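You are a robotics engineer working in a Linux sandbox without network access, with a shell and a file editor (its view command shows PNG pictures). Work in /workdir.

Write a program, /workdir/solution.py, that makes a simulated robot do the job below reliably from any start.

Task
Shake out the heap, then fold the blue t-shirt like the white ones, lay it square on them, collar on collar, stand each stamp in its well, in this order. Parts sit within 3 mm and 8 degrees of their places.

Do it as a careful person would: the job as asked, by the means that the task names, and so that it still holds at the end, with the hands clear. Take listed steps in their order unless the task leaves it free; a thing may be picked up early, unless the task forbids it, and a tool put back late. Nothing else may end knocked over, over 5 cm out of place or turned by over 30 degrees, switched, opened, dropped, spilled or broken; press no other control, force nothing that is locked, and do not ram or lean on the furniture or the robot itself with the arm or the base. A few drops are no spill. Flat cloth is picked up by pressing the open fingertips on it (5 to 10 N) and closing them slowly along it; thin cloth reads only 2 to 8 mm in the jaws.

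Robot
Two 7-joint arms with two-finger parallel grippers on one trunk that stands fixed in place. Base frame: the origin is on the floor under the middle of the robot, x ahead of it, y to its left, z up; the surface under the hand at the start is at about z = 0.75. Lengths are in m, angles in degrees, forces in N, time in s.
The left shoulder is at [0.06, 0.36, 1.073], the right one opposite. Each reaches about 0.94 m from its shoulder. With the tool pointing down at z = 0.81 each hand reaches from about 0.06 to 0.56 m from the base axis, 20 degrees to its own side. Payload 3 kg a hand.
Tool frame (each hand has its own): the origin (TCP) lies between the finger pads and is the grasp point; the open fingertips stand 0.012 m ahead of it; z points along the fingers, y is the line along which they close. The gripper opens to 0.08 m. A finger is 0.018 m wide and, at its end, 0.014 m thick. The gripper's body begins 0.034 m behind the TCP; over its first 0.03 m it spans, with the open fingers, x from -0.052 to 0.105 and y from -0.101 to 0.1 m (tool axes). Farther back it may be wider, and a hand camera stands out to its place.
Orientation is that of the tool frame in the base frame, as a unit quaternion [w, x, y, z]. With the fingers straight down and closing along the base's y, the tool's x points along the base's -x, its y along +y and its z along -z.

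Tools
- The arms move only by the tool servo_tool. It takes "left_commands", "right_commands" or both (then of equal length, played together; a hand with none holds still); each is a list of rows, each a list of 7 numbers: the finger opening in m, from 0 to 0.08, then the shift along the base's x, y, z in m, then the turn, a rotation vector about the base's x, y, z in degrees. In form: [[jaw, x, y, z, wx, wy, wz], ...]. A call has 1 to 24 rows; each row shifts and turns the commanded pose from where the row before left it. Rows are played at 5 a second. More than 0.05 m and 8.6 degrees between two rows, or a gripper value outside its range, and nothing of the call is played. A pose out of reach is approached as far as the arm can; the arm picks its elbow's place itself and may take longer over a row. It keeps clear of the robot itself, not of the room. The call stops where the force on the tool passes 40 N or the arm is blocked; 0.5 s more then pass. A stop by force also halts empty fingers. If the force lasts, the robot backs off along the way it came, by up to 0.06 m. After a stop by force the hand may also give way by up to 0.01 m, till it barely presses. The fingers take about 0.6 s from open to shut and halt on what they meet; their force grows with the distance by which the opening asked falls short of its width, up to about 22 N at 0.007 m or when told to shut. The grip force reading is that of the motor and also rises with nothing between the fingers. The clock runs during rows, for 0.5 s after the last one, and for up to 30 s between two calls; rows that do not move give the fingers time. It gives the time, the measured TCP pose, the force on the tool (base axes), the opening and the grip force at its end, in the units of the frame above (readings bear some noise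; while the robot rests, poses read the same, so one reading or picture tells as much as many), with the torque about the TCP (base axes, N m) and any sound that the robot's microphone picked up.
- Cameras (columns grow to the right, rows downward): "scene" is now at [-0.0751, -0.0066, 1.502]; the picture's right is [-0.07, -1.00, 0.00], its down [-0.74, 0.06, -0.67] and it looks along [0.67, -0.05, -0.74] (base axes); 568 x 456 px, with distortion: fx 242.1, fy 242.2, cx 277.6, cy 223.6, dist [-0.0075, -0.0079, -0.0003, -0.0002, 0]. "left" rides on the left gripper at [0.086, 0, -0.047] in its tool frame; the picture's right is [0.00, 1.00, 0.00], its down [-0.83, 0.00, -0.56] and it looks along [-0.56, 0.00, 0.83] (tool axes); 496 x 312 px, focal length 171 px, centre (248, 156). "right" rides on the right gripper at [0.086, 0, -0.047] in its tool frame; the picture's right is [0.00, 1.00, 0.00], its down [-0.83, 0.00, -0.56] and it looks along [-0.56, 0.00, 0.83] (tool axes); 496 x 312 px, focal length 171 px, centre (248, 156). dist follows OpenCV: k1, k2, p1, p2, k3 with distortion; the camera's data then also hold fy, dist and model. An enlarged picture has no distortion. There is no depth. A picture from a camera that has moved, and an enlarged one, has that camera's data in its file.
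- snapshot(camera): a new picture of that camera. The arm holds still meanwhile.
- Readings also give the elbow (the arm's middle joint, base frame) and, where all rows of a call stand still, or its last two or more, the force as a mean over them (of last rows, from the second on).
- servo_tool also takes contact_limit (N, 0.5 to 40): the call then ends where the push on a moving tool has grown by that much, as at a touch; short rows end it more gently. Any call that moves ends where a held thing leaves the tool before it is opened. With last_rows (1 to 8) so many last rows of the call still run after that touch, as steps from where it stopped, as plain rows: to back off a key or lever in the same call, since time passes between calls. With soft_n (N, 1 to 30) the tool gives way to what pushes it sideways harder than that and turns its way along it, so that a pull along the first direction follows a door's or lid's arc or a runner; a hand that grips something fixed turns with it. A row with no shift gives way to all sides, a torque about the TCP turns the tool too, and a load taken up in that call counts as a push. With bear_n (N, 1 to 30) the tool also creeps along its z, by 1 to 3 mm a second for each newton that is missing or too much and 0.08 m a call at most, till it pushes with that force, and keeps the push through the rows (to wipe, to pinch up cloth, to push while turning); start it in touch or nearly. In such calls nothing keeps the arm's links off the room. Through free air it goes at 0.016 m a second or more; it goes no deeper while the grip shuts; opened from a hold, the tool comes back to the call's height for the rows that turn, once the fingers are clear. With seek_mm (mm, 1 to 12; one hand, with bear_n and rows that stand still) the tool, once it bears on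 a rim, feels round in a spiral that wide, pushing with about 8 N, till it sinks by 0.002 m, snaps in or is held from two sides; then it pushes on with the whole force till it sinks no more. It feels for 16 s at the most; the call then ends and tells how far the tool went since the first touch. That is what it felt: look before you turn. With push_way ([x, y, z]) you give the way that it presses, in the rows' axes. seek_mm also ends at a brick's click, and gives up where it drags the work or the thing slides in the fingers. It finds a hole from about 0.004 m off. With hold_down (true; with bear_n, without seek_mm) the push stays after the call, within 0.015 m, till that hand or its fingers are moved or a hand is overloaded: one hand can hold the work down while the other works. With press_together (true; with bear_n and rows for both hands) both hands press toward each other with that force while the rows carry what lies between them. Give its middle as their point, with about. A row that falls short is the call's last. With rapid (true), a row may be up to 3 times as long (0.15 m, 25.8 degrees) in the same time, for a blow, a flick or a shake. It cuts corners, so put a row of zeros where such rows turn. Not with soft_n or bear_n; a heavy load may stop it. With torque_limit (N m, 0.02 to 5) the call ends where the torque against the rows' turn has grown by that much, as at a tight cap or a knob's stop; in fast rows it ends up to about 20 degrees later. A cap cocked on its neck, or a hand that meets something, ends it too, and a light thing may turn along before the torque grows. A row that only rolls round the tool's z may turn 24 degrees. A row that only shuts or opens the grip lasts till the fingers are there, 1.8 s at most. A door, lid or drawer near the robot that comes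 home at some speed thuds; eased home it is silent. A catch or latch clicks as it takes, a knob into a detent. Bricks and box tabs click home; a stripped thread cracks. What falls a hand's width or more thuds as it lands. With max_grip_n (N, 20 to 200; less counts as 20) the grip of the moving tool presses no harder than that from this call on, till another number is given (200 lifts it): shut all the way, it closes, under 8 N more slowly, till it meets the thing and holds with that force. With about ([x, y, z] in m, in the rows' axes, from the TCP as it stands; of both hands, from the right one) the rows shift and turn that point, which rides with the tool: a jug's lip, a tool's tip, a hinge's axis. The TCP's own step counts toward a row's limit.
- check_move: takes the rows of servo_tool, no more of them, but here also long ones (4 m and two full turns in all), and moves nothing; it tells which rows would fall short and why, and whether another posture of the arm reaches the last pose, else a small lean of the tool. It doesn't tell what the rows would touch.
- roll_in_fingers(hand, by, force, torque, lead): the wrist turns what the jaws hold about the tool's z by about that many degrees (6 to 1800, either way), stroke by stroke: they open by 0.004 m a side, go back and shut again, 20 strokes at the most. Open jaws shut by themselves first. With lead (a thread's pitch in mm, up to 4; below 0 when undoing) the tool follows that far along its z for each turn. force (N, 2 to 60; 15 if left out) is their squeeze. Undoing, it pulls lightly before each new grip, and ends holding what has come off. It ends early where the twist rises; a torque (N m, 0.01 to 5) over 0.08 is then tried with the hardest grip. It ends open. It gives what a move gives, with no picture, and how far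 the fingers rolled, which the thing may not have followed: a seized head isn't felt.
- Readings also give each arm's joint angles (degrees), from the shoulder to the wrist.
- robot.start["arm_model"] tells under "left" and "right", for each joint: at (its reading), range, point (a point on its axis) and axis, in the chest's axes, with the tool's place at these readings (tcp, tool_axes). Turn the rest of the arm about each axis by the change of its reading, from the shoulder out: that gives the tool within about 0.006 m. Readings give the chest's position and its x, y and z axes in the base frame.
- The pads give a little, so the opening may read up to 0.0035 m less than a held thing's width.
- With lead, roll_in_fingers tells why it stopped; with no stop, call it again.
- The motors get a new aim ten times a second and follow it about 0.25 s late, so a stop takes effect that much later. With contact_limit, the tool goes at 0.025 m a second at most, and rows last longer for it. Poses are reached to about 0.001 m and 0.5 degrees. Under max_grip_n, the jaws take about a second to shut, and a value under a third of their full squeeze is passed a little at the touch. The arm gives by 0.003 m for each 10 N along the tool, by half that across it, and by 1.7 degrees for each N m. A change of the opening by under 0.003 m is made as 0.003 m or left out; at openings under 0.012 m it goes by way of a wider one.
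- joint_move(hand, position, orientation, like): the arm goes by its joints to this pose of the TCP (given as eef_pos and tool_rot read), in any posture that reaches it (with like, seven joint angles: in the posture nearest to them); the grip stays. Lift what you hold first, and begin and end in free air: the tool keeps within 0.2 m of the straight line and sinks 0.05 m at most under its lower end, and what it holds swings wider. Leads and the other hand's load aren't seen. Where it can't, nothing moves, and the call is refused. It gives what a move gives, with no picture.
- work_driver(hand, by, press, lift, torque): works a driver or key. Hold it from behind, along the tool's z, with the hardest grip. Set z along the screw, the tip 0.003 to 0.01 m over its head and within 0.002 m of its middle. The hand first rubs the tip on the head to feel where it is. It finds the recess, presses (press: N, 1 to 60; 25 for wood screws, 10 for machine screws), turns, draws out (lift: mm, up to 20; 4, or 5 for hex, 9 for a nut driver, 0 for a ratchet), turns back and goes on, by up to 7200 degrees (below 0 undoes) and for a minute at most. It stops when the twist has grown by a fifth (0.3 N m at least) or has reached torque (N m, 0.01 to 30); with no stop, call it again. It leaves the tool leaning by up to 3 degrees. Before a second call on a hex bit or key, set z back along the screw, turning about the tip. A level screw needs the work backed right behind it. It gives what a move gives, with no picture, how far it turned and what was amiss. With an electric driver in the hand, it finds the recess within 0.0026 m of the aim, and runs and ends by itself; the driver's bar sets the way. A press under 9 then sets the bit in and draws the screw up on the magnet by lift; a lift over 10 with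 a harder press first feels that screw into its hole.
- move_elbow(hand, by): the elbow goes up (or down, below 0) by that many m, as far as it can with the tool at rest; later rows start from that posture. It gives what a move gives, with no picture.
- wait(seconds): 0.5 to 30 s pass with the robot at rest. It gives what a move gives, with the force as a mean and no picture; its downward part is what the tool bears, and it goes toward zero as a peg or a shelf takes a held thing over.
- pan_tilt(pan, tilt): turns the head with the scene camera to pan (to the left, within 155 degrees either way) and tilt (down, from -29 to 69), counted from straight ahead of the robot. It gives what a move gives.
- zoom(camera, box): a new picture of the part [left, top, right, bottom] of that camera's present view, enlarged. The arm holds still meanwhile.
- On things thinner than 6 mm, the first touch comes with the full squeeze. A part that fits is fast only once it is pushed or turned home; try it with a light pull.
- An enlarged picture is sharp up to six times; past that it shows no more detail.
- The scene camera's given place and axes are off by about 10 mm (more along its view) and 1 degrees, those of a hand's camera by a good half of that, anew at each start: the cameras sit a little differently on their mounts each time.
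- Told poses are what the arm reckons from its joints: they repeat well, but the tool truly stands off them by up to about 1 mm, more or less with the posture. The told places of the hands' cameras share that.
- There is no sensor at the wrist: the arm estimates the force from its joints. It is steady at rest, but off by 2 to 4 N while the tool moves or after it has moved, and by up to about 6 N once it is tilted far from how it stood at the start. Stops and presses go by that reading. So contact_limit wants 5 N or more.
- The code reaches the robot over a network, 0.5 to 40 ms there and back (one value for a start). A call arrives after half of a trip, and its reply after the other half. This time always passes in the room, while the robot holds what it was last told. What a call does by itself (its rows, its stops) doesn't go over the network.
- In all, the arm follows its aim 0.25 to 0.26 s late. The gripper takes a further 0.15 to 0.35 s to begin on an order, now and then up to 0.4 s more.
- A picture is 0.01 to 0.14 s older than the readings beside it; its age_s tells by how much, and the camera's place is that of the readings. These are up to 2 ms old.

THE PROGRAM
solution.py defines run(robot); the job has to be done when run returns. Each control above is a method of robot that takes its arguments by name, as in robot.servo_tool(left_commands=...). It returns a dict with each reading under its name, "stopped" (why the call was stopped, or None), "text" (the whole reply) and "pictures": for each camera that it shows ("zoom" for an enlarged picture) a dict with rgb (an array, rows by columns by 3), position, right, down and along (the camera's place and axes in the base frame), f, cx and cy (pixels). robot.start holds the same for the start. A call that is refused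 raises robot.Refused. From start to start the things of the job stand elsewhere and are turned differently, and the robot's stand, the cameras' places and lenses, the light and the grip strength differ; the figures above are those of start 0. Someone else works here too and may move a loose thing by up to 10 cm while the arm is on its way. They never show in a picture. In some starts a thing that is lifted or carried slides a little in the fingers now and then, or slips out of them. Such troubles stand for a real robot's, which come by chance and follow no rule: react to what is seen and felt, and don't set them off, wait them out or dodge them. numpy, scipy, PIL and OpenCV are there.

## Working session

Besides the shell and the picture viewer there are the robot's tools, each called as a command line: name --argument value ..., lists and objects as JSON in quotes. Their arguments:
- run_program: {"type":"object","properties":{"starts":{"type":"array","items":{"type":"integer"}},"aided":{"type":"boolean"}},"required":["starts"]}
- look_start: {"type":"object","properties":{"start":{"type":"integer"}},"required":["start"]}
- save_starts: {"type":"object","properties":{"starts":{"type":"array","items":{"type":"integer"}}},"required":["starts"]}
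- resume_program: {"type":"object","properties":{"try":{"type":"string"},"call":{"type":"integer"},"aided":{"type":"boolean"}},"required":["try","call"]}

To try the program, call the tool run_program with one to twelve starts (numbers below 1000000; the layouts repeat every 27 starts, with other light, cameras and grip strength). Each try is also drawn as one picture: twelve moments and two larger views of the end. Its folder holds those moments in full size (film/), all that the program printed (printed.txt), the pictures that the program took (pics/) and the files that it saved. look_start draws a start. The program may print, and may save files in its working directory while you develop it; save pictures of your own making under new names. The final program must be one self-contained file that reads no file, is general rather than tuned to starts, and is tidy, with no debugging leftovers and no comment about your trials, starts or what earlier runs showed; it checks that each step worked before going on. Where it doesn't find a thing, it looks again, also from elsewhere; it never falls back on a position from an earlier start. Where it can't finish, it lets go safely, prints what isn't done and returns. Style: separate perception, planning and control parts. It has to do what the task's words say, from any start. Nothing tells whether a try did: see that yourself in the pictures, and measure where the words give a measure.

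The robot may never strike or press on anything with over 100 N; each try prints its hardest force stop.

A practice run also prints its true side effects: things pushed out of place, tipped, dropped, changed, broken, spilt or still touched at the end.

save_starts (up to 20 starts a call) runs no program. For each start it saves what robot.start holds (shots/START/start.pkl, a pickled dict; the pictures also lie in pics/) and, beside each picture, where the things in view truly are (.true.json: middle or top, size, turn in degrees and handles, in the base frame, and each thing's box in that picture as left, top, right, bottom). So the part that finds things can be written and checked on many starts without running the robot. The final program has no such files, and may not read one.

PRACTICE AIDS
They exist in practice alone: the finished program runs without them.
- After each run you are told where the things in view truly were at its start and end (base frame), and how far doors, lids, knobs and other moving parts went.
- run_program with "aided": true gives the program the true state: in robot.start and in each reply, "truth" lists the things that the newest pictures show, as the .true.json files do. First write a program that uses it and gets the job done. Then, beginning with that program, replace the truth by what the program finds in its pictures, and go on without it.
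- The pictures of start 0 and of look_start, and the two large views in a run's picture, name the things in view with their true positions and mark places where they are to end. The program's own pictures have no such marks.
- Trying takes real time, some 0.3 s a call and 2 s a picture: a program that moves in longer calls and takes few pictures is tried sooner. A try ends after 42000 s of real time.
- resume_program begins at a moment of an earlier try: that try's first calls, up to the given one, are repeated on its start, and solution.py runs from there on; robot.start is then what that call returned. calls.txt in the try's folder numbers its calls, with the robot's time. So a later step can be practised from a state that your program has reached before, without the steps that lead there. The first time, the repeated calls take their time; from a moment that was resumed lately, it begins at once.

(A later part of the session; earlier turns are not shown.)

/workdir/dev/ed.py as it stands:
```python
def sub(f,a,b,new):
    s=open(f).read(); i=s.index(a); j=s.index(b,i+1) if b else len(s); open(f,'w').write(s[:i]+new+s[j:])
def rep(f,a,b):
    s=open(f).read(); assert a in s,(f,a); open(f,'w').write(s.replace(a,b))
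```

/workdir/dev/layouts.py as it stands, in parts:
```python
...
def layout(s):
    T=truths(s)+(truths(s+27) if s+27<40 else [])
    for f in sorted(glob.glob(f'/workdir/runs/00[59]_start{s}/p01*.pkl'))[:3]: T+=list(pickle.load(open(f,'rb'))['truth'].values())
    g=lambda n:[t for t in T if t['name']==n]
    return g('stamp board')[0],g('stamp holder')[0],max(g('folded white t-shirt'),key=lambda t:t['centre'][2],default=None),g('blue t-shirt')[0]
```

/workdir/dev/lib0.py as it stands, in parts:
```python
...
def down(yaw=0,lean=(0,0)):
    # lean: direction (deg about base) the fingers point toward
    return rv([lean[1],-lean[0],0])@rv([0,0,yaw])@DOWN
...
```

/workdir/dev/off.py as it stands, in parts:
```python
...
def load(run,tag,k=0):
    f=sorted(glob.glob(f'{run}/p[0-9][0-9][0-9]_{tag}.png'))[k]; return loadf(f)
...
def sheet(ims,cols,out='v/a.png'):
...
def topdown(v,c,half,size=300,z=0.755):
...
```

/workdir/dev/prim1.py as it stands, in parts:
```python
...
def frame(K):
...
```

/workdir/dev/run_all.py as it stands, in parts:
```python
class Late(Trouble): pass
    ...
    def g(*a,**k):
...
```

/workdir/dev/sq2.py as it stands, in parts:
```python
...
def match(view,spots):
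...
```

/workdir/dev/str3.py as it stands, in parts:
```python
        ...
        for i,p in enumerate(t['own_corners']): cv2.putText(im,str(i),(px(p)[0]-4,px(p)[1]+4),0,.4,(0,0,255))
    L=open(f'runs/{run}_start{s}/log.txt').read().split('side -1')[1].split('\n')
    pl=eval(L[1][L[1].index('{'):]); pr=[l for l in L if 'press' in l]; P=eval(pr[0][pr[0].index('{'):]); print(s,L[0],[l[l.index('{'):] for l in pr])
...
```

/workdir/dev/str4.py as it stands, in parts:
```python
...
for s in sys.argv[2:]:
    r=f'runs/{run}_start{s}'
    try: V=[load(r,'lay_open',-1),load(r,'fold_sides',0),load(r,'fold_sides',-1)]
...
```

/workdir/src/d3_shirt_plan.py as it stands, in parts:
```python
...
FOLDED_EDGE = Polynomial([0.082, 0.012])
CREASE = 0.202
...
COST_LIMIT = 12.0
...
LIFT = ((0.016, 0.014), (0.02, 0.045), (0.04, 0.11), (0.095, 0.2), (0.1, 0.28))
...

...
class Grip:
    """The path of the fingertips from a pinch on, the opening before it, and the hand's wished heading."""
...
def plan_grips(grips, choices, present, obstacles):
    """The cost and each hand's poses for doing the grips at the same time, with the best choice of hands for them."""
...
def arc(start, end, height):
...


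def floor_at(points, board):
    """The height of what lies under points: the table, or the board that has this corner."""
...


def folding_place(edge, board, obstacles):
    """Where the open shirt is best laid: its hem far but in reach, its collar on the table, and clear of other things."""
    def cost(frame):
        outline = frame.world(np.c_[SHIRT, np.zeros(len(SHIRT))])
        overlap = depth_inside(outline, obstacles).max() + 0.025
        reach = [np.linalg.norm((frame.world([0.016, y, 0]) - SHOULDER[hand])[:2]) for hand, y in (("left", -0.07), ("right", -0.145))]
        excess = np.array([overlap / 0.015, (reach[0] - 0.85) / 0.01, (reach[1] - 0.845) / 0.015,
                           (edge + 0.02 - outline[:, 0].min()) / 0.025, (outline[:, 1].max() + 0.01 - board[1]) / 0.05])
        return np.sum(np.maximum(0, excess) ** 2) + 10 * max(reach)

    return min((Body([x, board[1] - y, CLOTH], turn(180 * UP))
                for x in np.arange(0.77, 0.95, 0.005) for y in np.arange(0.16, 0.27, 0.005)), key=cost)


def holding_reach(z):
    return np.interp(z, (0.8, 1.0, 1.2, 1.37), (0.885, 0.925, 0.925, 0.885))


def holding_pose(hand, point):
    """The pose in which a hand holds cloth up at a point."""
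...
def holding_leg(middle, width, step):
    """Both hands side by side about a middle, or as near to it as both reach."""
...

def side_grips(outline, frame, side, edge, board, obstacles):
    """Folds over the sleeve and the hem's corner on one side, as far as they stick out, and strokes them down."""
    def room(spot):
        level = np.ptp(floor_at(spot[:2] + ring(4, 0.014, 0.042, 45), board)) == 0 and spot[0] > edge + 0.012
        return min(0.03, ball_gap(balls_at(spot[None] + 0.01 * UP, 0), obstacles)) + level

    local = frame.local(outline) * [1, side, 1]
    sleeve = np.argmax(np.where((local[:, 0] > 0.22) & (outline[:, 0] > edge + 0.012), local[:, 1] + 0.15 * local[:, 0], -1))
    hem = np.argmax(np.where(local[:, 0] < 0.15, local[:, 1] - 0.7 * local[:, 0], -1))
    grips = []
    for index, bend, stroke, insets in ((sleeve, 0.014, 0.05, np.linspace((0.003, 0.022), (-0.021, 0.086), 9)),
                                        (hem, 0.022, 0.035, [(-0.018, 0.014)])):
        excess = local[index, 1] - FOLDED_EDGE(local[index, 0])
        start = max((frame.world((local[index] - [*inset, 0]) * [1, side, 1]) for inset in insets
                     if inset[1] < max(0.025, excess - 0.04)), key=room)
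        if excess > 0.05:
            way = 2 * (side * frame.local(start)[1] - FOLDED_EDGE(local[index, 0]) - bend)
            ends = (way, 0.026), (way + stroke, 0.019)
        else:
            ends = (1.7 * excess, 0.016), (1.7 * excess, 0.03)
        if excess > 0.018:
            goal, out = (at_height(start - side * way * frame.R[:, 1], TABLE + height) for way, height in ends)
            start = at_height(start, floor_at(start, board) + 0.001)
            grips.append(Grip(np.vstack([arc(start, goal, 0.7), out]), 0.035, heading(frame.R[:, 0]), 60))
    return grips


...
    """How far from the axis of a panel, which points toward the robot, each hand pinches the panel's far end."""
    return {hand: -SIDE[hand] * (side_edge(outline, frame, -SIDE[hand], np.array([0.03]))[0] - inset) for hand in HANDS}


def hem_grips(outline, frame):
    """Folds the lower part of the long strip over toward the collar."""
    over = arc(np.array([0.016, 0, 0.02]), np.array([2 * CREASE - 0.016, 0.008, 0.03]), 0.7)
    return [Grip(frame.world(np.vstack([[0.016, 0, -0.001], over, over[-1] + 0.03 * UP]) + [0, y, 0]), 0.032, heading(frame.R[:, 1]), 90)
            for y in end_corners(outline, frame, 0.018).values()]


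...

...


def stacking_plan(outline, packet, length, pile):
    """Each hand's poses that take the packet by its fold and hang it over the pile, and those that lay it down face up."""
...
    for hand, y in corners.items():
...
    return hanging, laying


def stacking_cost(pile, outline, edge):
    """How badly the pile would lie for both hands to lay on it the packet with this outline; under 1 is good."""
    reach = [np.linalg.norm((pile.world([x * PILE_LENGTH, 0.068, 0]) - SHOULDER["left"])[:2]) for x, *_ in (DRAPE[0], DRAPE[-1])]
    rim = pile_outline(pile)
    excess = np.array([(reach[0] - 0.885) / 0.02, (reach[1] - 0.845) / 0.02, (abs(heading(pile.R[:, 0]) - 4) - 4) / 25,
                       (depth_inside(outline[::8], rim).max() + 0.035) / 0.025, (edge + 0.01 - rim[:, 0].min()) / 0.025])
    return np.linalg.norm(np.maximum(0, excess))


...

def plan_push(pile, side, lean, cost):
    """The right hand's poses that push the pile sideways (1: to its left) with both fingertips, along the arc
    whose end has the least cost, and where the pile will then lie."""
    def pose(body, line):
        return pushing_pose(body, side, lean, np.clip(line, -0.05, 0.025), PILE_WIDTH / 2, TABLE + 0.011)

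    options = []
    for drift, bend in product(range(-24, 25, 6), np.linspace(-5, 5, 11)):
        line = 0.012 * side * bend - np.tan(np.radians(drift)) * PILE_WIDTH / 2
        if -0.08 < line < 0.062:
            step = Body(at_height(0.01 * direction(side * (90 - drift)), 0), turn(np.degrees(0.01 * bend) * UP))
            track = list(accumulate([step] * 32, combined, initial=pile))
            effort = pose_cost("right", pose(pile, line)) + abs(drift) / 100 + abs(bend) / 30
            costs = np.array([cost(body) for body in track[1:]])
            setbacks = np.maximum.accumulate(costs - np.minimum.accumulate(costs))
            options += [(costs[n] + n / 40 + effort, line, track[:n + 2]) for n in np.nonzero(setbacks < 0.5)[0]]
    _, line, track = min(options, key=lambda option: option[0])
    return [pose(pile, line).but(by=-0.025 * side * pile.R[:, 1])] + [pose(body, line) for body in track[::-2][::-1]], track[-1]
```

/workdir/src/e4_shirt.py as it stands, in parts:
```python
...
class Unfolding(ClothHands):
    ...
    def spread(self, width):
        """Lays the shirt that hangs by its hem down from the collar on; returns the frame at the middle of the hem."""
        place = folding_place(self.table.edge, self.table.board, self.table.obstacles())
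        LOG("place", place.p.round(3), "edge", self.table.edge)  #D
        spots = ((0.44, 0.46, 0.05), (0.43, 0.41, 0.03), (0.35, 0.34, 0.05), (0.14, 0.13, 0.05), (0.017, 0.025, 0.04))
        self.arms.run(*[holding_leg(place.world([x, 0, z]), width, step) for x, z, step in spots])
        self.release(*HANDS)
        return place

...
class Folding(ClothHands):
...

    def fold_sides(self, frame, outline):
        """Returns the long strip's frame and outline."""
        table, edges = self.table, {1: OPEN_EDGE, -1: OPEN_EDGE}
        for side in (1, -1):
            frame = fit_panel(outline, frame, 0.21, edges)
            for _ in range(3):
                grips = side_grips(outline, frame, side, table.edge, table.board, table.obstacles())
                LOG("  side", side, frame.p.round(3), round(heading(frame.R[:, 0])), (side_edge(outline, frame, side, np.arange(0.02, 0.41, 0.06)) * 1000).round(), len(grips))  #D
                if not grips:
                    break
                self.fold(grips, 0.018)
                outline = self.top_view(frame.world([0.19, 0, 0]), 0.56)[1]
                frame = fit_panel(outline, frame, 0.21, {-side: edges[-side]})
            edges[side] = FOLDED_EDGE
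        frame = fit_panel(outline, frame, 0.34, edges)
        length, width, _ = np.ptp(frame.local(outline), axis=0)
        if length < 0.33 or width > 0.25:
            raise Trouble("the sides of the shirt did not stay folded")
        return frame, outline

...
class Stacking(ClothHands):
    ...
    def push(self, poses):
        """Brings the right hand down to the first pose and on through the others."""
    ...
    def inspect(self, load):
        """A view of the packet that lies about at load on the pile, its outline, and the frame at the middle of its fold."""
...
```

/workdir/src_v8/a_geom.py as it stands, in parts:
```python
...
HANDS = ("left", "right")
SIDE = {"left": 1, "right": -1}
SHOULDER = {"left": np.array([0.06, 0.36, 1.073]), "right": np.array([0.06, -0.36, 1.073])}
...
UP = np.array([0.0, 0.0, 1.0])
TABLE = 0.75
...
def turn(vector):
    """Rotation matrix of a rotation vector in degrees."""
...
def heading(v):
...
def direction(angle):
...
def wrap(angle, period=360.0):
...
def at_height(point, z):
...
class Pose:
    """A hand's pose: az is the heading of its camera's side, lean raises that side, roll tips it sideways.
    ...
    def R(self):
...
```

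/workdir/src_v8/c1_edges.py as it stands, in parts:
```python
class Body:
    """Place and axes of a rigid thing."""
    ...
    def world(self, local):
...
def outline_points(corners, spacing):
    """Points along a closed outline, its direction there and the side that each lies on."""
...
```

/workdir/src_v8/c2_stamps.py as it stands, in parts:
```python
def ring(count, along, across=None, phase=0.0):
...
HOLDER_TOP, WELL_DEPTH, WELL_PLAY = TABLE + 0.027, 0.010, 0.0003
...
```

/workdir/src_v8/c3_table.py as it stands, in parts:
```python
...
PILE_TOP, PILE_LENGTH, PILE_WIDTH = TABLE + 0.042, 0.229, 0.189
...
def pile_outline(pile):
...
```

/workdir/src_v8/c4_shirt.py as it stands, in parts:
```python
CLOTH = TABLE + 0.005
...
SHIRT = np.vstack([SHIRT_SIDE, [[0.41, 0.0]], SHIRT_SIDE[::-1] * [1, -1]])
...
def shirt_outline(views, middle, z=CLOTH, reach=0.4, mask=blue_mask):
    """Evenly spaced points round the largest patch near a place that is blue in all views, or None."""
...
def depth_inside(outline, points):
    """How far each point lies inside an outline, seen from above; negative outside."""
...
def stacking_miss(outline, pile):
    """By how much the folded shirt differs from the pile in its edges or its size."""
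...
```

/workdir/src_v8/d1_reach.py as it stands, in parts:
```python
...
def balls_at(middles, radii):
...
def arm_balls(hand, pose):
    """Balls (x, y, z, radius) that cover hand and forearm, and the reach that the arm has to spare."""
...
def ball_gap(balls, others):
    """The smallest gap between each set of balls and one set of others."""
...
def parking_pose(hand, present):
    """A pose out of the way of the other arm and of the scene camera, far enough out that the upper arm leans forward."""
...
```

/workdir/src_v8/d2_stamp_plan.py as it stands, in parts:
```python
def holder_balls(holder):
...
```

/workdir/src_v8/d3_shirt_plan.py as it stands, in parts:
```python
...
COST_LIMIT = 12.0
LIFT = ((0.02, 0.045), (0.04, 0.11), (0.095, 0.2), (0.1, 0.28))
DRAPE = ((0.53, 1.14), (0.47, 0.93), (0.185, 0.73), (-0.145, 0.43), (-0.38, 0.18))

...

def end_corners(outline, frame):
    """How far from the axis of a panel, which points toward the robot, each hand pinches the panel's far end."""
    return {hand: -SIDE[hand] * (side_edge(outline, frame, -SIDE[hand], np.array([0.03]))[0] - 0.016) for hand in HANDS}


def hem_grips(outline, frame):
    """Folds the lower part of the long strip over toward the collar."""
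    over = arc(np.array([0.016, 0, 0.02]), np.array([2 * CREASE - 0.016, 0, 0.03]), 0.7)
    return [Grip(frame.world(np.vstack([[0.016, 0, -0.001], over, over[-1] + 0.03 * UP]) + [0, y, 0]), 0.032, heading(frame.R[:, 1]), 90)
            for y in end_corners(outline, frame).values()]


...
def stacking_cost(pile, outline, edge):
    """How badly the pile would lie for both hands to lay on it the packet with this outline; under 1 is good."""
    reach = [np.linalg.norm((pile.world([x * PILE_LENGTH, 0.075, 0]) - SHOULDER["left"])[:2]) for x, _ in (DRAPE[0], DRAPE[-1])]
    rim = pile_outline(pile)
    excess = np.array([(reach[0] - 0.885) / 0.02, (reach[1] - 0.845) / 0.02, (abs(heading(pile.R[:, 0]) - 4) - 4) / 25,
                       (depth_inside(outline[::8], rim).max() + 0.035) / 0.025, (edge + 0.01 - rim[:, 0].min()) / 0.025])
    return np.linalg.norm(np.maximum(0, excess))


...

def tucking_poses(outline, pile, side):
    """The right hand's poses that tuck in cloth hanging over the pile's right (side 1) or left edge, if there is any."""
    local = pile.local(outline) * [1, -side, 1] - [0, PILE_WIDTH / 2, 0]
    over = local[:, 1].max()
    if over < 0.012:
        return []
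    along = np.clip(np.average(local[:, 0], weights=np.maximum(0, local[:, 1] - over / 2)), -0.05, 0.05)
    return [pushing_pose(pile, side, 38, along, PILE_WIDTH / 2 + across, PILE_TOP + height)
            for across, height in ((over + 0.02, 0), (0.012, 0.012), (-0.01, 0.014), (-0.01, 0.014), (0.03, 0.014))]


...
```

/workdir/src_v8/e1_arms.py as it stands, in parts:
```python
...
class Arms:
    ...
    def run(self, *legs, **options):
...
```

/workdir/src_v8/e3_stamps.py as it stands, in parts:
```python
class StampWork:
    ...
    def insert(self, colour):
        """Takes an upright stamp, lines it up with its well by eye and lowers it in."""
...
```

```bash
cd /workdir && cat dev/ed.py && python - <<'E'
exec(open('dev/ed.py').read())
f='src/d3_shirt_plan.py'
s=open(f).read()
a=s.index('def hinging_pose'); b=s.index('def stacking_cost')
s=s[:a]+'''def hinging_pose(hand, point, ahead, pitch):
    """The pose in which a hand holds its end of the fold of a packet that lies along a heading.

    The fingers close along that heading and point ahead by pitch; they point inward to keep the side flaps in."""
    lean = np.interp(point[2], (TABLE + 0.03, TABLE + 0.1), (-9, -24))
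    return Pose(point, ahead + 90 * SIDE[hand], lean, -pitch * SIDE[hand], jaw=0.04)


def stacking_plan(outline, packet, length, pile):
    """Each hand's poses that take the packet by its fold and hang it over the pile, and those that lay it down face up."""
    corners, hanging, laying = end_corners(outline, packet, FOLD_INSET), {}, {}
    for hand, y in corners.items():
        across = SIDE[hand] * (corners["right"] - corners["left"] + 0.004) / 2
        over, *laying[hand] = [hinging_pose(hand, pile.world([x * length, across, z * length]), heading(pile.R[:, 0]), pitch)
                               for x, z, pitch in DRAPE]
        hanging[hand] = [hinging_pose(hand, packet.world([x, y, z]), heading(-packet.R[:, 0]), 0) for x, z in LIFT] + [over]
    return hanging, laying


'''+s[b:]
a=s.index('def tucking_poses'); b=s.index('def plan_push'); s=s[:a]+s[b:]
open(f,'w').write(s)
rep(f,'LIFT = ((0.02, 0.045),','FOLD_INSET = 0.026\nLIFT = ((0.016, 0.014), (0.02, 0.045),')
rep(f,'DRAPE = ((0.53, 1.14), (0.47, 0.93), (0.185, 0.73), (-0.145, 0.43), (-0.38, 0.18))','DRAPE = ((0.51, 1.14, 26), (0.46, 0.93, 26), (0.17, 0.73, 26), (-0.18, 0.43, 28), (-0.44, 0.17, 32))')
rep(f,'def end_corners(outline, frame):','def end_corners(outline, frame, inset):')
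rep(f,'np.array([0.03]))[0] - 0.016)','np.array([0.03]))[0] - inset)')
rep(f,'for y in end_corners(outline, frame).values()','for y in end_corners(outline, frame, 0.018).values()')
rep(f,'np.array([2 * CREASE - 0.016, 0, 0.03])','np.array([2 * CREASE - 0.016, 0.008, 0.03])')
rep(f,'pile.world([x * PILE_LENGTH, 0.075, 0]) - SHOULDER["left"])[:2]) for x, _ in','pile.world([x * PILE_LENGTH, 0.068, 0]) - SHOULDER["left"])[:2]) for x, *_ in')
f='src/e4_shirt.py'
rep(f,'''        for side in (1, -1):
            if stacking_miss(outline, pile) < 0.07 and (poses := tucking_poses(outline, pile, side)):
                self.push(poses)
                view, outline, packet = self.inspect(load)
''','')
E
cat > dev/k1.py <<'E'
exec(open('dev/off.py').read()); sys.path.insert(0,'dev'); from layouts import layout; import time
class Trouble(Exception): pass
share_out=lambda g,*a:plan_grips(g,permutations(HANDS,len(g)),*a)
ALL={}
for s in map(int,sys.argv[1:] or range(27)):
    b,h,p,sh=layout(s); o=np.array(b['centre'][:2])-[0.576,0.126]
    if not p: continue
    edge=0.372+o[0]; board=np.array([0.421,0.031])+o; pile=Body(at_height(p['centre'],PILE_TOP),turn(wrap(p['yaw']+90)*UP)); holder=Body(at_height(h['centre'],HOLDER_TOP),np.eye(3))
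    obs=np.vstack([holder_balls(holder),balls_at(pile_outline(pile)-0.015*UP,0.015)])
    pl=folding_place(edge,board,obs); T=outline_points(np.c_[SHIRT,np.zeros(13)],0.002)[0]; now={k:parking_pose(k,Pose([0,0,0],0)) for k in HANDS}; C=[]; T[:,1]=T[:,1].clip(-.198,.198)
    LOG=lambda *a:C.append('%.1f'%a[1]+'('+' '.join(k+str(v[0]) for k,v in a[2].items())+')')
    G=[]
    for side in (1,-1): G.append(share_out(side_grips(pl.world(T),pl,side,edge,board,obs),now,obs)[1])
    T[:,1]=T[:,1].clip(-0.087,0.087); G.append(share_out(hem_grips(pl.world(T),pl),now,obs)[1])
    T[:,0]=np.maximum(T[:,0],0.218); out=pl.world(T); pk=Body(pl.world([0.218,0,0]),pl.R)
    new=pile
    for _ in range(2):
        n=plan_push(new,1,14,lambda q:stacking_cost(q,out,edge))[1]
        if stacking_cost(n,out,edge)<stacking_cost(new,out,edge)-.6: new=n
    a,b=stacking_plan(out,pk,.217,new); plan={k:a[k]+b[k] for k in HANDS}; B={k:[arm_balls(k,q) for q in plan[k]] for k in HANDS}; ALL[s]=[{k:[vars(q) for q in g[k]] for k in g} for g in G+[plan]]
    print('%2d'%s,'e%.2f b%5.2f over %6.3f dy %.3f h%2d pile %6.3f'%(edge,board[1],edge-pl.p[0]+0.425,board[1]-pl.world([.3,0,0])[1],round(heading(-pl.R[:,0])),pl.world([.3,.2,0])[1]-pile_outline(pile)[:,1].max()),*C,'c%.1f'%stacking_cost(new,out,edge),'spare %.3f gap %.3f'%(min(x[1] for x in B['left']),min(ball_gap(x[0],y[0]) for x,y in zip(*B.values()))),'rs %.2f'%max(x[1] for x in B['right']))
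pickle.dump(ALL,open('dev/plans.pkl','wb'))
E
time python dev/k1.py
```

```text
def sub(f,a,b,new):
    s=open(f).read(); i=s.index(a); j=s.index(b,i+1) if b else len(s); open(f,'w').write(s[:i]+new+s[j:])
def rep(f,a,b):
    s=open(f).read(); assert a in s,(f,a); open(f,'w').write(s.replace(a,b))
 0 e0.37 b 0.03 over -0.008 dy 0.185 h 0 pile  0.031 1.5(l0 r0) 1.1(l0 r0) 2.6(l-45 r-90) c0.0 spare 0.014 gap 0.024 rs 0.44
 1 e0.32 b-0.02 over -0.023 dy 0.190 h 0 pile  0.098 0.9(l-15 r0) 0.6(l-15 r0) 3.2(l-45 r-90) c0.1 spare 0.011 gap 0.027 rs 0.49
 2 e0.42 b 0.03 over  0.022 dy 0.160 h 0 pile  0.139 2.3(l-45 r15) 2.2(l-15 r30) 3.7(l-30 r-75) c0.0 spare 0.017 gap 0.022 rs 0.43
 3 e0.37 b-0.02 over  0.012 dy 0.170 h 0 pile  0.101 1.0(l-15 r0) 0.5(l0 r0) 3.1(l-45 r-90) c0.4 spare 0.004 gap 0.026 rs 0.41
 4 e0.37 b 0.18 over -0.013 dy 0.265 h 0 pile  0.023 1.3(l-30 r0) 1.4(r15 l-15) 2.4(l-45 r-90) c0.0 spare 0.015 gap 0.025 rs 0.42
 5 e0.42 b 0.13 over  0.032 dy 0.240 h 0 pile -0.031 1.7(l-45 r0) 1.7(r0 l0) 2.4(l-45 r-90) c0.4 spare 0.012 gap 0.024 rs 0.34
 6 e0.42 b 0.08 over  0.017 dy 0.195 h 0 pile  0.072 2.3(l-45 r15) 2.6(l0 r45) 2.9(l-30 r-75) c0.0 spare 0.018 gap 0.021 rs 0.44
 7 e0.37 b 0.03 over  0.002 dy 0.200 h 0 pile  0.077 1.0(l0 r0) 0.9(l-15 r0) 2.4(l-45 r-90) c0.1 spare 0.022 gap 0.025 rs 0.44
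 9 e0.42 b-0.02 over  0.047 dy 0.160 h 0 pile  0.023 1.2(l0 r0) 1.0(l0 r0) 4.1(l-45 r-90) c0.7 spare -0.001 gap 0.024 rs 0.37
10 e0.42 b 0.13 over  0.017 dy 0.235 h 0 pile  0.017 2.1(l-45 r15) 2.5(l0 r45) 2.4(l-45 r-90) c0.1 spare 0.014 gap 0.022 rs 0.38
11 e0.42 b 0.03 over  0.022 dy 0.160 h 0 pile  0.096 2.3(l-45 r15) 2.2(l-15 r30) 3.7(l-30 r-75) c0.1 spare 0.015 gap 0.022 rs 0.42
12 e0.37 b 0.03 over  0.002 dy 0.200 h 0 pile  0.069 1.0(l0 r0) 0.9(l-15 r0) 2.4(l-45 r-90) c0.1 spare 0.011 gap 0.025 rs 0.43
14 e0.47 b 0.03 over  0.067 dy 0.160 h 0 pile  0.056 2.7(l-45 r15) 5.7(r15 l-30) 4.4(l-30 r-75) c0.7 spare -0.000 gap 0.021 rs 0.33
15 e0.32 b 0.13 over -0.023 dy 0.185 h 0 pile  0.028 0.7(l-15 r0) 0.5(r0 l0) 2.4(l-45 r-90) c0.0 spare 0.017 gap 0.034 rs 0.42
16 e0.47 b 0.18 over  0.057 dy 0.270 h 0 pile  0.031 2.3(l-45 r15) 3.0(r0 l-30) 2.9(l-45 r-90) c0.1 spare 0.013 gap 0.020 rs 0.37
17 e0.32 b 0.03 over -0.023 dy 0.215 h 0 pile -0.004 0.8(l0 r0) 0.6(l0 r0) 3.0(l-45 r-90) c0.1 spare 0.016 gap 0.029 rs 0.44
19 e0.37 b 0.03 over  0.002 dy 0.200 h 0 pile  0.064 1.0(l0 r0) 0.9(l-15 r0) 2.4(l-45 r-90) c0.0 spare 0.016 gap 0.025 rs 0.47
20 e0.47 b 0.13 over  0.062 dy 0.240 h 0 pile -0.018 2.5(l-45 r15) 3.6(l0 r45) 3.8(l-30 r-75) c0.2 spare 0.010 gap 0.021 rs 0.37
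21 e0.27 b 0.03 over -0.073 dy 0.230 h 0 pile  0.085 0.9(l-15 r0) 0.6(l0 r0) 3.1(l-45 r-90) c0.1 spare 0.011 gap 0.028 rs 0.45
22 e0.37 b 0.08 over -0.013 dy 0.220 h 0 pile  0.053 1.8(l0 r0) 1.2(l-15 r15) 2.4(l-45 r-90) c0.1 spare 0.011 gap 0.024 rs 0.42
23 e0.37 b 0.08 over -0.013 dy 0.220 h 0 pile  0.092 1.8(l0 r0) 1.2(l-15 r15) 2.4(l-45 r-90) c0.0 spare 0.014 gap 0.024 rs 0.44
24 e0.37 b-0.02 over  0.012 dy 0.170 h 0 pile  0.093 1.0(l-15 r0) 0.5(l0 r0) 3.1(l-45 r-90) c0.4 spare 0.002 gap 0.026 rs 0.39
25 e0.27 b-0.02 over -0.073 dy 0.200 h 0 pile  0.062 1.2(l-30 r0) 0.7(l-15 r0) 4.0(l-45 r-90) c0.0 spare 0.012 gap 0.027 rs 0.50
26 e0.37 b 0.08 over -0.008 dy 0.170 h 0 pile  0.031 1.2(l-30 r0) 1.2(r0 l-30) 2.4(l-45 r-90) c0.0 spare 0.024 gap 0.026 rs 0.40
real	2m25.798s
user	2m18.589s
sys	0m7.071s
```

```bash
cd /workdir; cat > dev/k2.py <<'E'
exec(open('dev/off.py').read())
A=pickle.load(open('dev/plans.pkl','rb'))
for s in (0,9,16,25):
    P={k:[Pose(**q) for q in v] for k,v in A[s][-1].items()}; o=[]
    for l,r in zip(P['left'],P['right']):
        (a,sa),(b,sb)=arm_balls('left',l),arm_balls('right',r); D=cdist(a[:,:3],b[:,:3])-a[:,3:]-b[:,3]; i,j=np.unravel_index(D.argmin(),D.shape); o.append('%.3f(%d,%d) %.3f/%.2f'%(D.min(),i,j,sa,sb))
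    print(s,' | '.join(o))
E
python dev/k2.py
```

```text
0 0.024(16,16) 0.131/0.27 | 0.050(16,16) 0.147/0.28 | 0.084(7,7) 0.187/0.31 | 0.084(7,7) 0.229/0.36 | 0.084(7,7) 0.219/0.34 | 0.080(8,16) 0.014/0.24 | 0.079(8,16) 0.024/0.26 | 0.075(8,16) 0.056/0.32 | 0.070(8,16) 0.086/0.39 | 0.044(8,16) 0.090/0.44
9 0.024(16,16) 0.118/0.28 | 0.050(16,16) 0.134/0.29 | 0.084(7,7) 0.176/0.32 | 0.084(7,7) 0.216/0.37 | 0.084(7,7) 0.206/0.35 | 0.057(9,17) -0.001/0.17 | 0.057(10,18) 0.006/0.19 | 0.051(10,18) 0.022/0.24 | 0.057(10,18) 0.030/0.30 | 0.041(10,17) 0.014/0.35
16 0.020(16,16) 0.141/0.22 | 0.046(16,16) 0.156/0.23 | 0.084(7,7) 0.196/0.26 | 0.084(7,7) 0.241/0.31 | 0.084(7,7) 0.230/0.30 | 0.088(7,7) 0.013/0.16 | 0.088(7,7) 0.024/0.18 | 0.086(8,16) 0.062/0.24 | 0.081(8,16) 0.099/0.32 | 0.058(8,16) 0.109/0.37
25 0.027(16,16) 0.112/0.31 | 0.053(16,16) 0.129/0.32 | 0.084(7,7) 0.171/0.35 | 0.084(7,7) 0.209/0.40 | 0.084(7,7) 0.199/0.38 | 0.074(8,16) 0.012/0.31 | 0.073(8,16) 0.022/0.33 | 0.069(8,16) 0.053/0.39 | 0.065(8,16) 0.081/0.45 | 0.040(8,16) 0.083/0.50
```

```bash
cd /workdir && python - <<'E'
exec(open('dev/ed.py').read())
f='src/d3_shirt_plan.py'
sub(f,'    lean = np.interp(point[2], (TABLE + 0.03','\n\ndef stacking_plan','''    lean = np.interp(point[2], (TABLE + 0.03, TABLE + 0.1), (-12 - 2 * SIDE[hand], -24))
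    room = np.interp(np.linalg.norm((point - SHOULDER[hand])[:2]), (0.3, 0.5), (0, 1))
    return Pose(point, ahead + 90 * SIDE[hand], lean, -pitch * room * SIDE[hand], jaw=0.04)
''')
sub(f,'def folding_place','def holding_reach','''def folding_place(edge, board, obstacles):
    """Where the open shirt is best laid: its hem far but in reach, its collar on the table, and clear of other things."""
    def cost(frame):
        outline = frame.world(np.c_[SHIRT, np.zeros(len(SHIRT))])
        overlap = depth_inside(outline, obstacles).max() + 0.025
        reach = [np.linalg.norm((frame.world([0.016, y, 0]) - SHOULDER[hand])[:2]) for hand, y in (("left", -0.07), ("right", -0.145))]
        fingers = frame.world([[0.3, -0.222, 0], [0.03, -0.175, 0]])[:, 1].max()
        excess = np.array([overlap / 0.015, (reach[0] - 0.85) / 0.01, (reach[1] - 0.835) / 0.015, (fingers - board[1]) / 0.012,
                           (edge + 0.01 - outline[:, 0].min()) / 0.025, heading(-frame.R[:, 0]) / 12])
        return np.sum(np.maximum(0, excess) ** 2) + 10 * max(reach)

    return min((Body([x, board[1] - y, CLOTH], turn(way * UP))
                for x, y, way in product(np.arange(0.77, 0.92, 0.005), np.arange(0.16, 0.28, 0.01), (180, 185, 190))), key=cost)


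''')
rep(f,'''    for index, bend, stroke, insets in ((sleeve, 0.014, 0.05, np.linspace((0.003, 0.022), (-0.021, 0.086), 9)),
                                        (hem, 0.022, 0.035, [(-0.018, 0.014)])):''','''    for index, bend, stroke, slack, insets in ((sleeve, 0.017, 0.05, 60, np.linspace((0.003, 0.022), (-0.021, 0.086), 9)),
                                               (hem, 0.023, 0.035, 30, [(-0.024, 0.014)])):''')
rep(f,'0.035, heading(frame.R[:, 0]), 60))','0.035, heading(frame.R[:, 0]), slack))')
f='src/e4_shirt.py'
rep(f,'''        self.arms.run(*[holding_leg(place.world([x, 0, z]), width, step) for x, z, step in spots])''','''        self.arms.run(*[{**{hand: holding_pose(hand, place.world([x, -SIDE[hand] * width / 2, z])) for hand in HANDS}, "step": step}
                        for x, z, step in spots])''')
E
(python dev/k1.py 0 1 2 3 4 5 6 7 9 10 11 12 > /tmp/a.txt &  python dev/k1.py 14 15 16 17 19 20 21 22 23 24 25 26 > /tmp/b.txt; wait); cat /tmp/a.txt /tmp/b.txt
```

```text
 0 e0.37 b 0.03 over  0.002 dy 0.206 h 5 pile  0.011 1.9(l-10 r5) 1.0(l5 r5) 2.4(l-40 r-85) c0.1 spare 0.016 gap 0.047 rs 0.41
 1 e0.32 b-0.02 over -0.023 dy 0.216 h 5 pile  0.072 3.9(l-55 r5) 0.6(l5 r5) 2.9(l-40 r-85) c0.4 spare -0.000 gap 0.044 rs 0.39
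 2 e0.42 b 0.03 over  0.017 dy 0.212 h10 pile  0.090 6.5(l-35 r10) 2.0(l-5 r10) 2.8(l-35 r-80) c0.6 spare 0.005 gap 0.047 rs 0.38
 3 e0.37 b-0.02 over  0.002 dy 0.212 h10 pile  0.061 9.0(l-50 r10) 0.9(l10 r10) 2.4(l-35 r-80) c0.8 spare -0.001 gap 0.046 rs 0.40
 4 e0.37 b 0.18 over -0.003 dy 0.270 h 0 pile  0.018 1.0(l-15 r0) 1.2(r15 l-15) 2.4(l-45 r-90) c0.0 spare 0.015 gap 0.045 rs 0.40
 5 e0.42 b 0.13 over  0.037 dy 0.240 h 0 pile -0.031 1.5(l-30 r0) 1.6(l-15 r15) 2.4(l-45 r-90) c0.3 spare 0.012 gap 0.042 rs 0.35
 6 e0.42 b 0.08 over  0.007 dy 0.232 h10 pile  0.038 6.2(l-5 r10) 2.3(r10 l-5) 4.0(l-50 r-110) c0.3 spare 0.007 gap 0.045 rs 0.37
 7 e0.37 b 0.03 over -0.008 dy 0.216 h 5 pile  0.062 2.9(l-10 r5) 1.0(l-10 r5) 2.4(l-40 r-85) c0.2 spare 0.009 gap 0.046 rs 0.39
 9 e0.42 b-0.02 over  0.047 dy 0.212 h10 pile -0.026 9.7(l-50 r10) 3.4(l-5 r-35) 2.4(l-35 r-80) c1.5 spare -0.010 gap 0.046 rs 0.34
10 e0.42 b 0.13 over  0.022 dy 0.240 h 0 pile  0.012 1.9(l-45 r0) 2.6(r0 l-15) 2.4(l-45 r-90) c0.1 spare 0.014 gap 0.040 rs 0.38
11 e0.42 b 0.03 over  0.012 dy 0.212 h10 pile  0.047 6.7(l-35 r10) 2.1(l-5 r10) 4.4(l-50 r-95) c0.9 spare -0.002 gap 0.046 rs 0.34
12 e0.37 b 0.03 over -0.008 dy 0.216 h 5 pile  0.054 2.9(l-10 r5) 1.0(l-10 r5) 2.4(l-40 r-85) c0.0 spare 0.015 gap 0.046 rs 0.42
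14 e0.47 b 0.03 over  0.057 dy 0.212 h10 pile  0.007 7.0(l-50 r10) 7.6(r10 l-35) 5.2(l-35 r-95) c1.5 spare -0.010 gap 0.038 rs 0.30
15 e0.32 b 0.13 over -0.023 dy 0.210 h 0 pile  0.003 0.8(l-15 r0) 0.6(r0 l0) 2.4(l-45 r-90) c0.0 spare 0.017 gap 0.050 rs 0.40
16 e0.47 b 0.18 over  0.052 dy 0.332 h10 pile -0.028 6.9(l-50 r10) 2.8(r10 l-5) 5.1(l-50 r-110) c0.9 spare -0.004 gap 0.040 rs 0.29
17 e0.32 b 0.03 over -0.023 dy 0.220 h 0 pile -0.009 0.9(l-15 r0) 0.7(l-15 r0) 3.0(l-45 r-90) c0.1 spare 0.009 gap 0.046 rs 0.40
19 e0.37 b 0.03 over -0.008 dy 0.216 h 5 pile  0.049 2.9(l-10 r5) 1.0(l-10 r5) 2.4(l-40 r-85) c0.2 spare 0.011 gap 0.046 rs 0.39
20 e0.47 b 0.13 over  0.057 dy 0.256 h 5 pile -0.033 4.5(l-55 r5) 2.9(r5 l-10) 3.6(l-40 r-100) c0.5 spare 0.008 gap 0.041 rs 0.33
21 e0.27 b 0.03 over -0.073 dy 0.226 h 5 pile  0.090 1.0(l-10 r5) 0.6(l5 r5) 2.8(l-40 r-85) c0.1 spare 0.011 gap 0.051 rs 0.42
22 e0.37 b 0.08 over -0.008 dy 0.220 h 0 pile  0.053 1.5(l0 r0) 1.2(l0 r0) 2.4(l-45 r-90) c0.1 spare 0.011 gap 0.043 rs 0.40
23 e0.37 b 0.08 over -0.008 dy 0.220 h 0 pile  0.092 1.5(l0 r0) 1.2(l0 r0) 2.4(l-45 r-90) c0.0 spare 0.014 gap 0.043 rs 0.42
24 e0.37 b-0.02 over  0.007 dy 0.222 h10 pile  0.044 10.8(l-50 r10) 0.9(l-5 r10) 2.4(l-35 r-80) c1.1 spare -0.007 gap 0.044 rs 0.36
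25 e0.27 b-0.02 over -0.073 dy 0.216 h 5 pile  0.047 3.9(l-55 r5) 0.6(l5 r5) 2.9(l-40 r-85) c0.3 spare 0.002 gap 0.050 rs 0.42
26 e0.37 b 0.08 over  0.027 dy 0.230 h 0 pile -0.029 0.8(l0 r0) 0.6(l-15 r0) 2.7(l120 r-60) c0.1 spare 0.016 gap 0.048 rs 0.39
```

```bash
cd /workdir && python - <<'E'
exec(open('dev/ed.py').read())
f='src/d3_shirt_plan.py'
old=open('src_v8/d3_shirt_plan.py').read()
sub(f,'def folding_place','def holding_reach',old[old.index('def folding_place'):old.index('def holding_reach')])
sub(f,'def side_grips','def end_corners','''def side_grips(outline, frame, side, edge, board, obstacles):
    """Folds over the sleeve and the hem's corner on one side, as far as they stick out, and strokes them down."""
    local, grips = frame.local(outline) * [1, side, 1], []
    x, y = local[:, :2].T
    for part, slant, inset, bend, stroke, slack in (((x > 0.22) & (outline[:, 0] > edge + 0.008), 0.15, (0.005, 0.021), 0.016, 0.05, 60),
                                                    (x < 0.15, -0.7, (-0.024, 0.014), 0.023, 0.035, 30)):
        spots = frame.world((local - [*inset, 0]) * [1, side, 1])
        level = np.ptp(floor_at(spots[:, None, :2] + ring(4, 0.014, 0.044, 45), board), axis=1) == 0
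        room = np.minimum(0.03, ball_gap(balls_at(spots[:, None] + 0.01 * UP, 0), obstacles))
        merit = y + slant * x + (0.08 * level + 3 * room) * (slant > 0)
        index = np.argmax(np.where(part & (y > min(y[part].max(initial=0) - 0.008, 0.146)), merit, -np.inf))
        excess = y[index] - FOLDED_EDGE(x[index])
        if excess > 0.05:
            way = 2 * (excess - inset[1] - bend)
            ends = (way, 0.026), (way + stroke, 0.019)
        else:
            ends = (1.7 * excess, 0.016), (1.7 * excess, 0.03)
        if part.any() and excess > 0.018:
            goal, out = (at_height(spots[index] - side * way * frame.R[:, 1], TABLE + height) for way, height in ends)
            start = at_height(spots[index], floor_at(spots[index], board) + 0.001)
            grips.append(Grip(np.vstack([arc(start, goal, 0.7), out]), 0.035, heading(frame.R[:, 0]), slack))
    return grips


''')
f='src/e4_shirt.py'
rep(f,'''        self.arms.run(*[{**{hand: holding_pose(hand, place.world([x, -SIDE[hand] * width / 2, z])) for hand in HANDS}, "step": step}
                        for x, z, step in spots])''','''        self.arms.run(*[holding_leg(place.world([x, 0, z]), width, step) for x, z, step in spots])''')
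E
cat > dev/str5.py <<'E'
import sys
exec(open('dev/off.py').read()); sys.path.insert(0,'dev'); from layouts import layout
run=sys.argv[1]; ims=[]
for s in sys.argv[2:]:
    v=load(f'runs/{run}_start{s}','fold_sides',0); b,h,p,sh=layout(int(s)%27); o=np.array(b['centre'][:2])-[0.576,0.126]; edge=0.372+o[0]; board=np.array([0.421,0.031])+o
    O=shirt_outline([v],[0.6,-0.15],.755,0.6); c=(O.min(0)+O.max(0))/2
    im,px=topdown(v,c+[0,.03,0],.24,480,.755)
    L=open(f'runs/{run}_start{s}/log.txt').read().split('side -1')[1]; m=re.match(r' *\[(.*?)\] (\S+)',L); F=Body(np.array(m[1].split(),float),turn(float(m[2])*UP))
    for g in side_grips(O,F,-1,edge,board,holder_balls(Body(at_height(h['centre'],HOLDER_TOP),np.eye(3)))):
        x=at_height(direction(g.az),0); y=np.cross(UP,x); p=g.path[0]
        for sg in (1,-1): cv2.polylines(im,[np.array([px(p+sg*y*b+x*a) for a,b in ((-.009,.0175),(.009,.0175),(.009,.0315),(-.009,.0315))])],True,(0,0,255))
        cv2.line(im,px(p),px(g.path[-2]),(0,0,255))
    im=im[:,70:390].copy(); cv2.putText(im,s,(3,14),0,.5,(0,0,255)); ims.append(im)
sheet(ims,6)
E
python dev/str5.py 021 0 2 24 9 14 25 15 21 5 10 16 20
```

```text
(no output)
```

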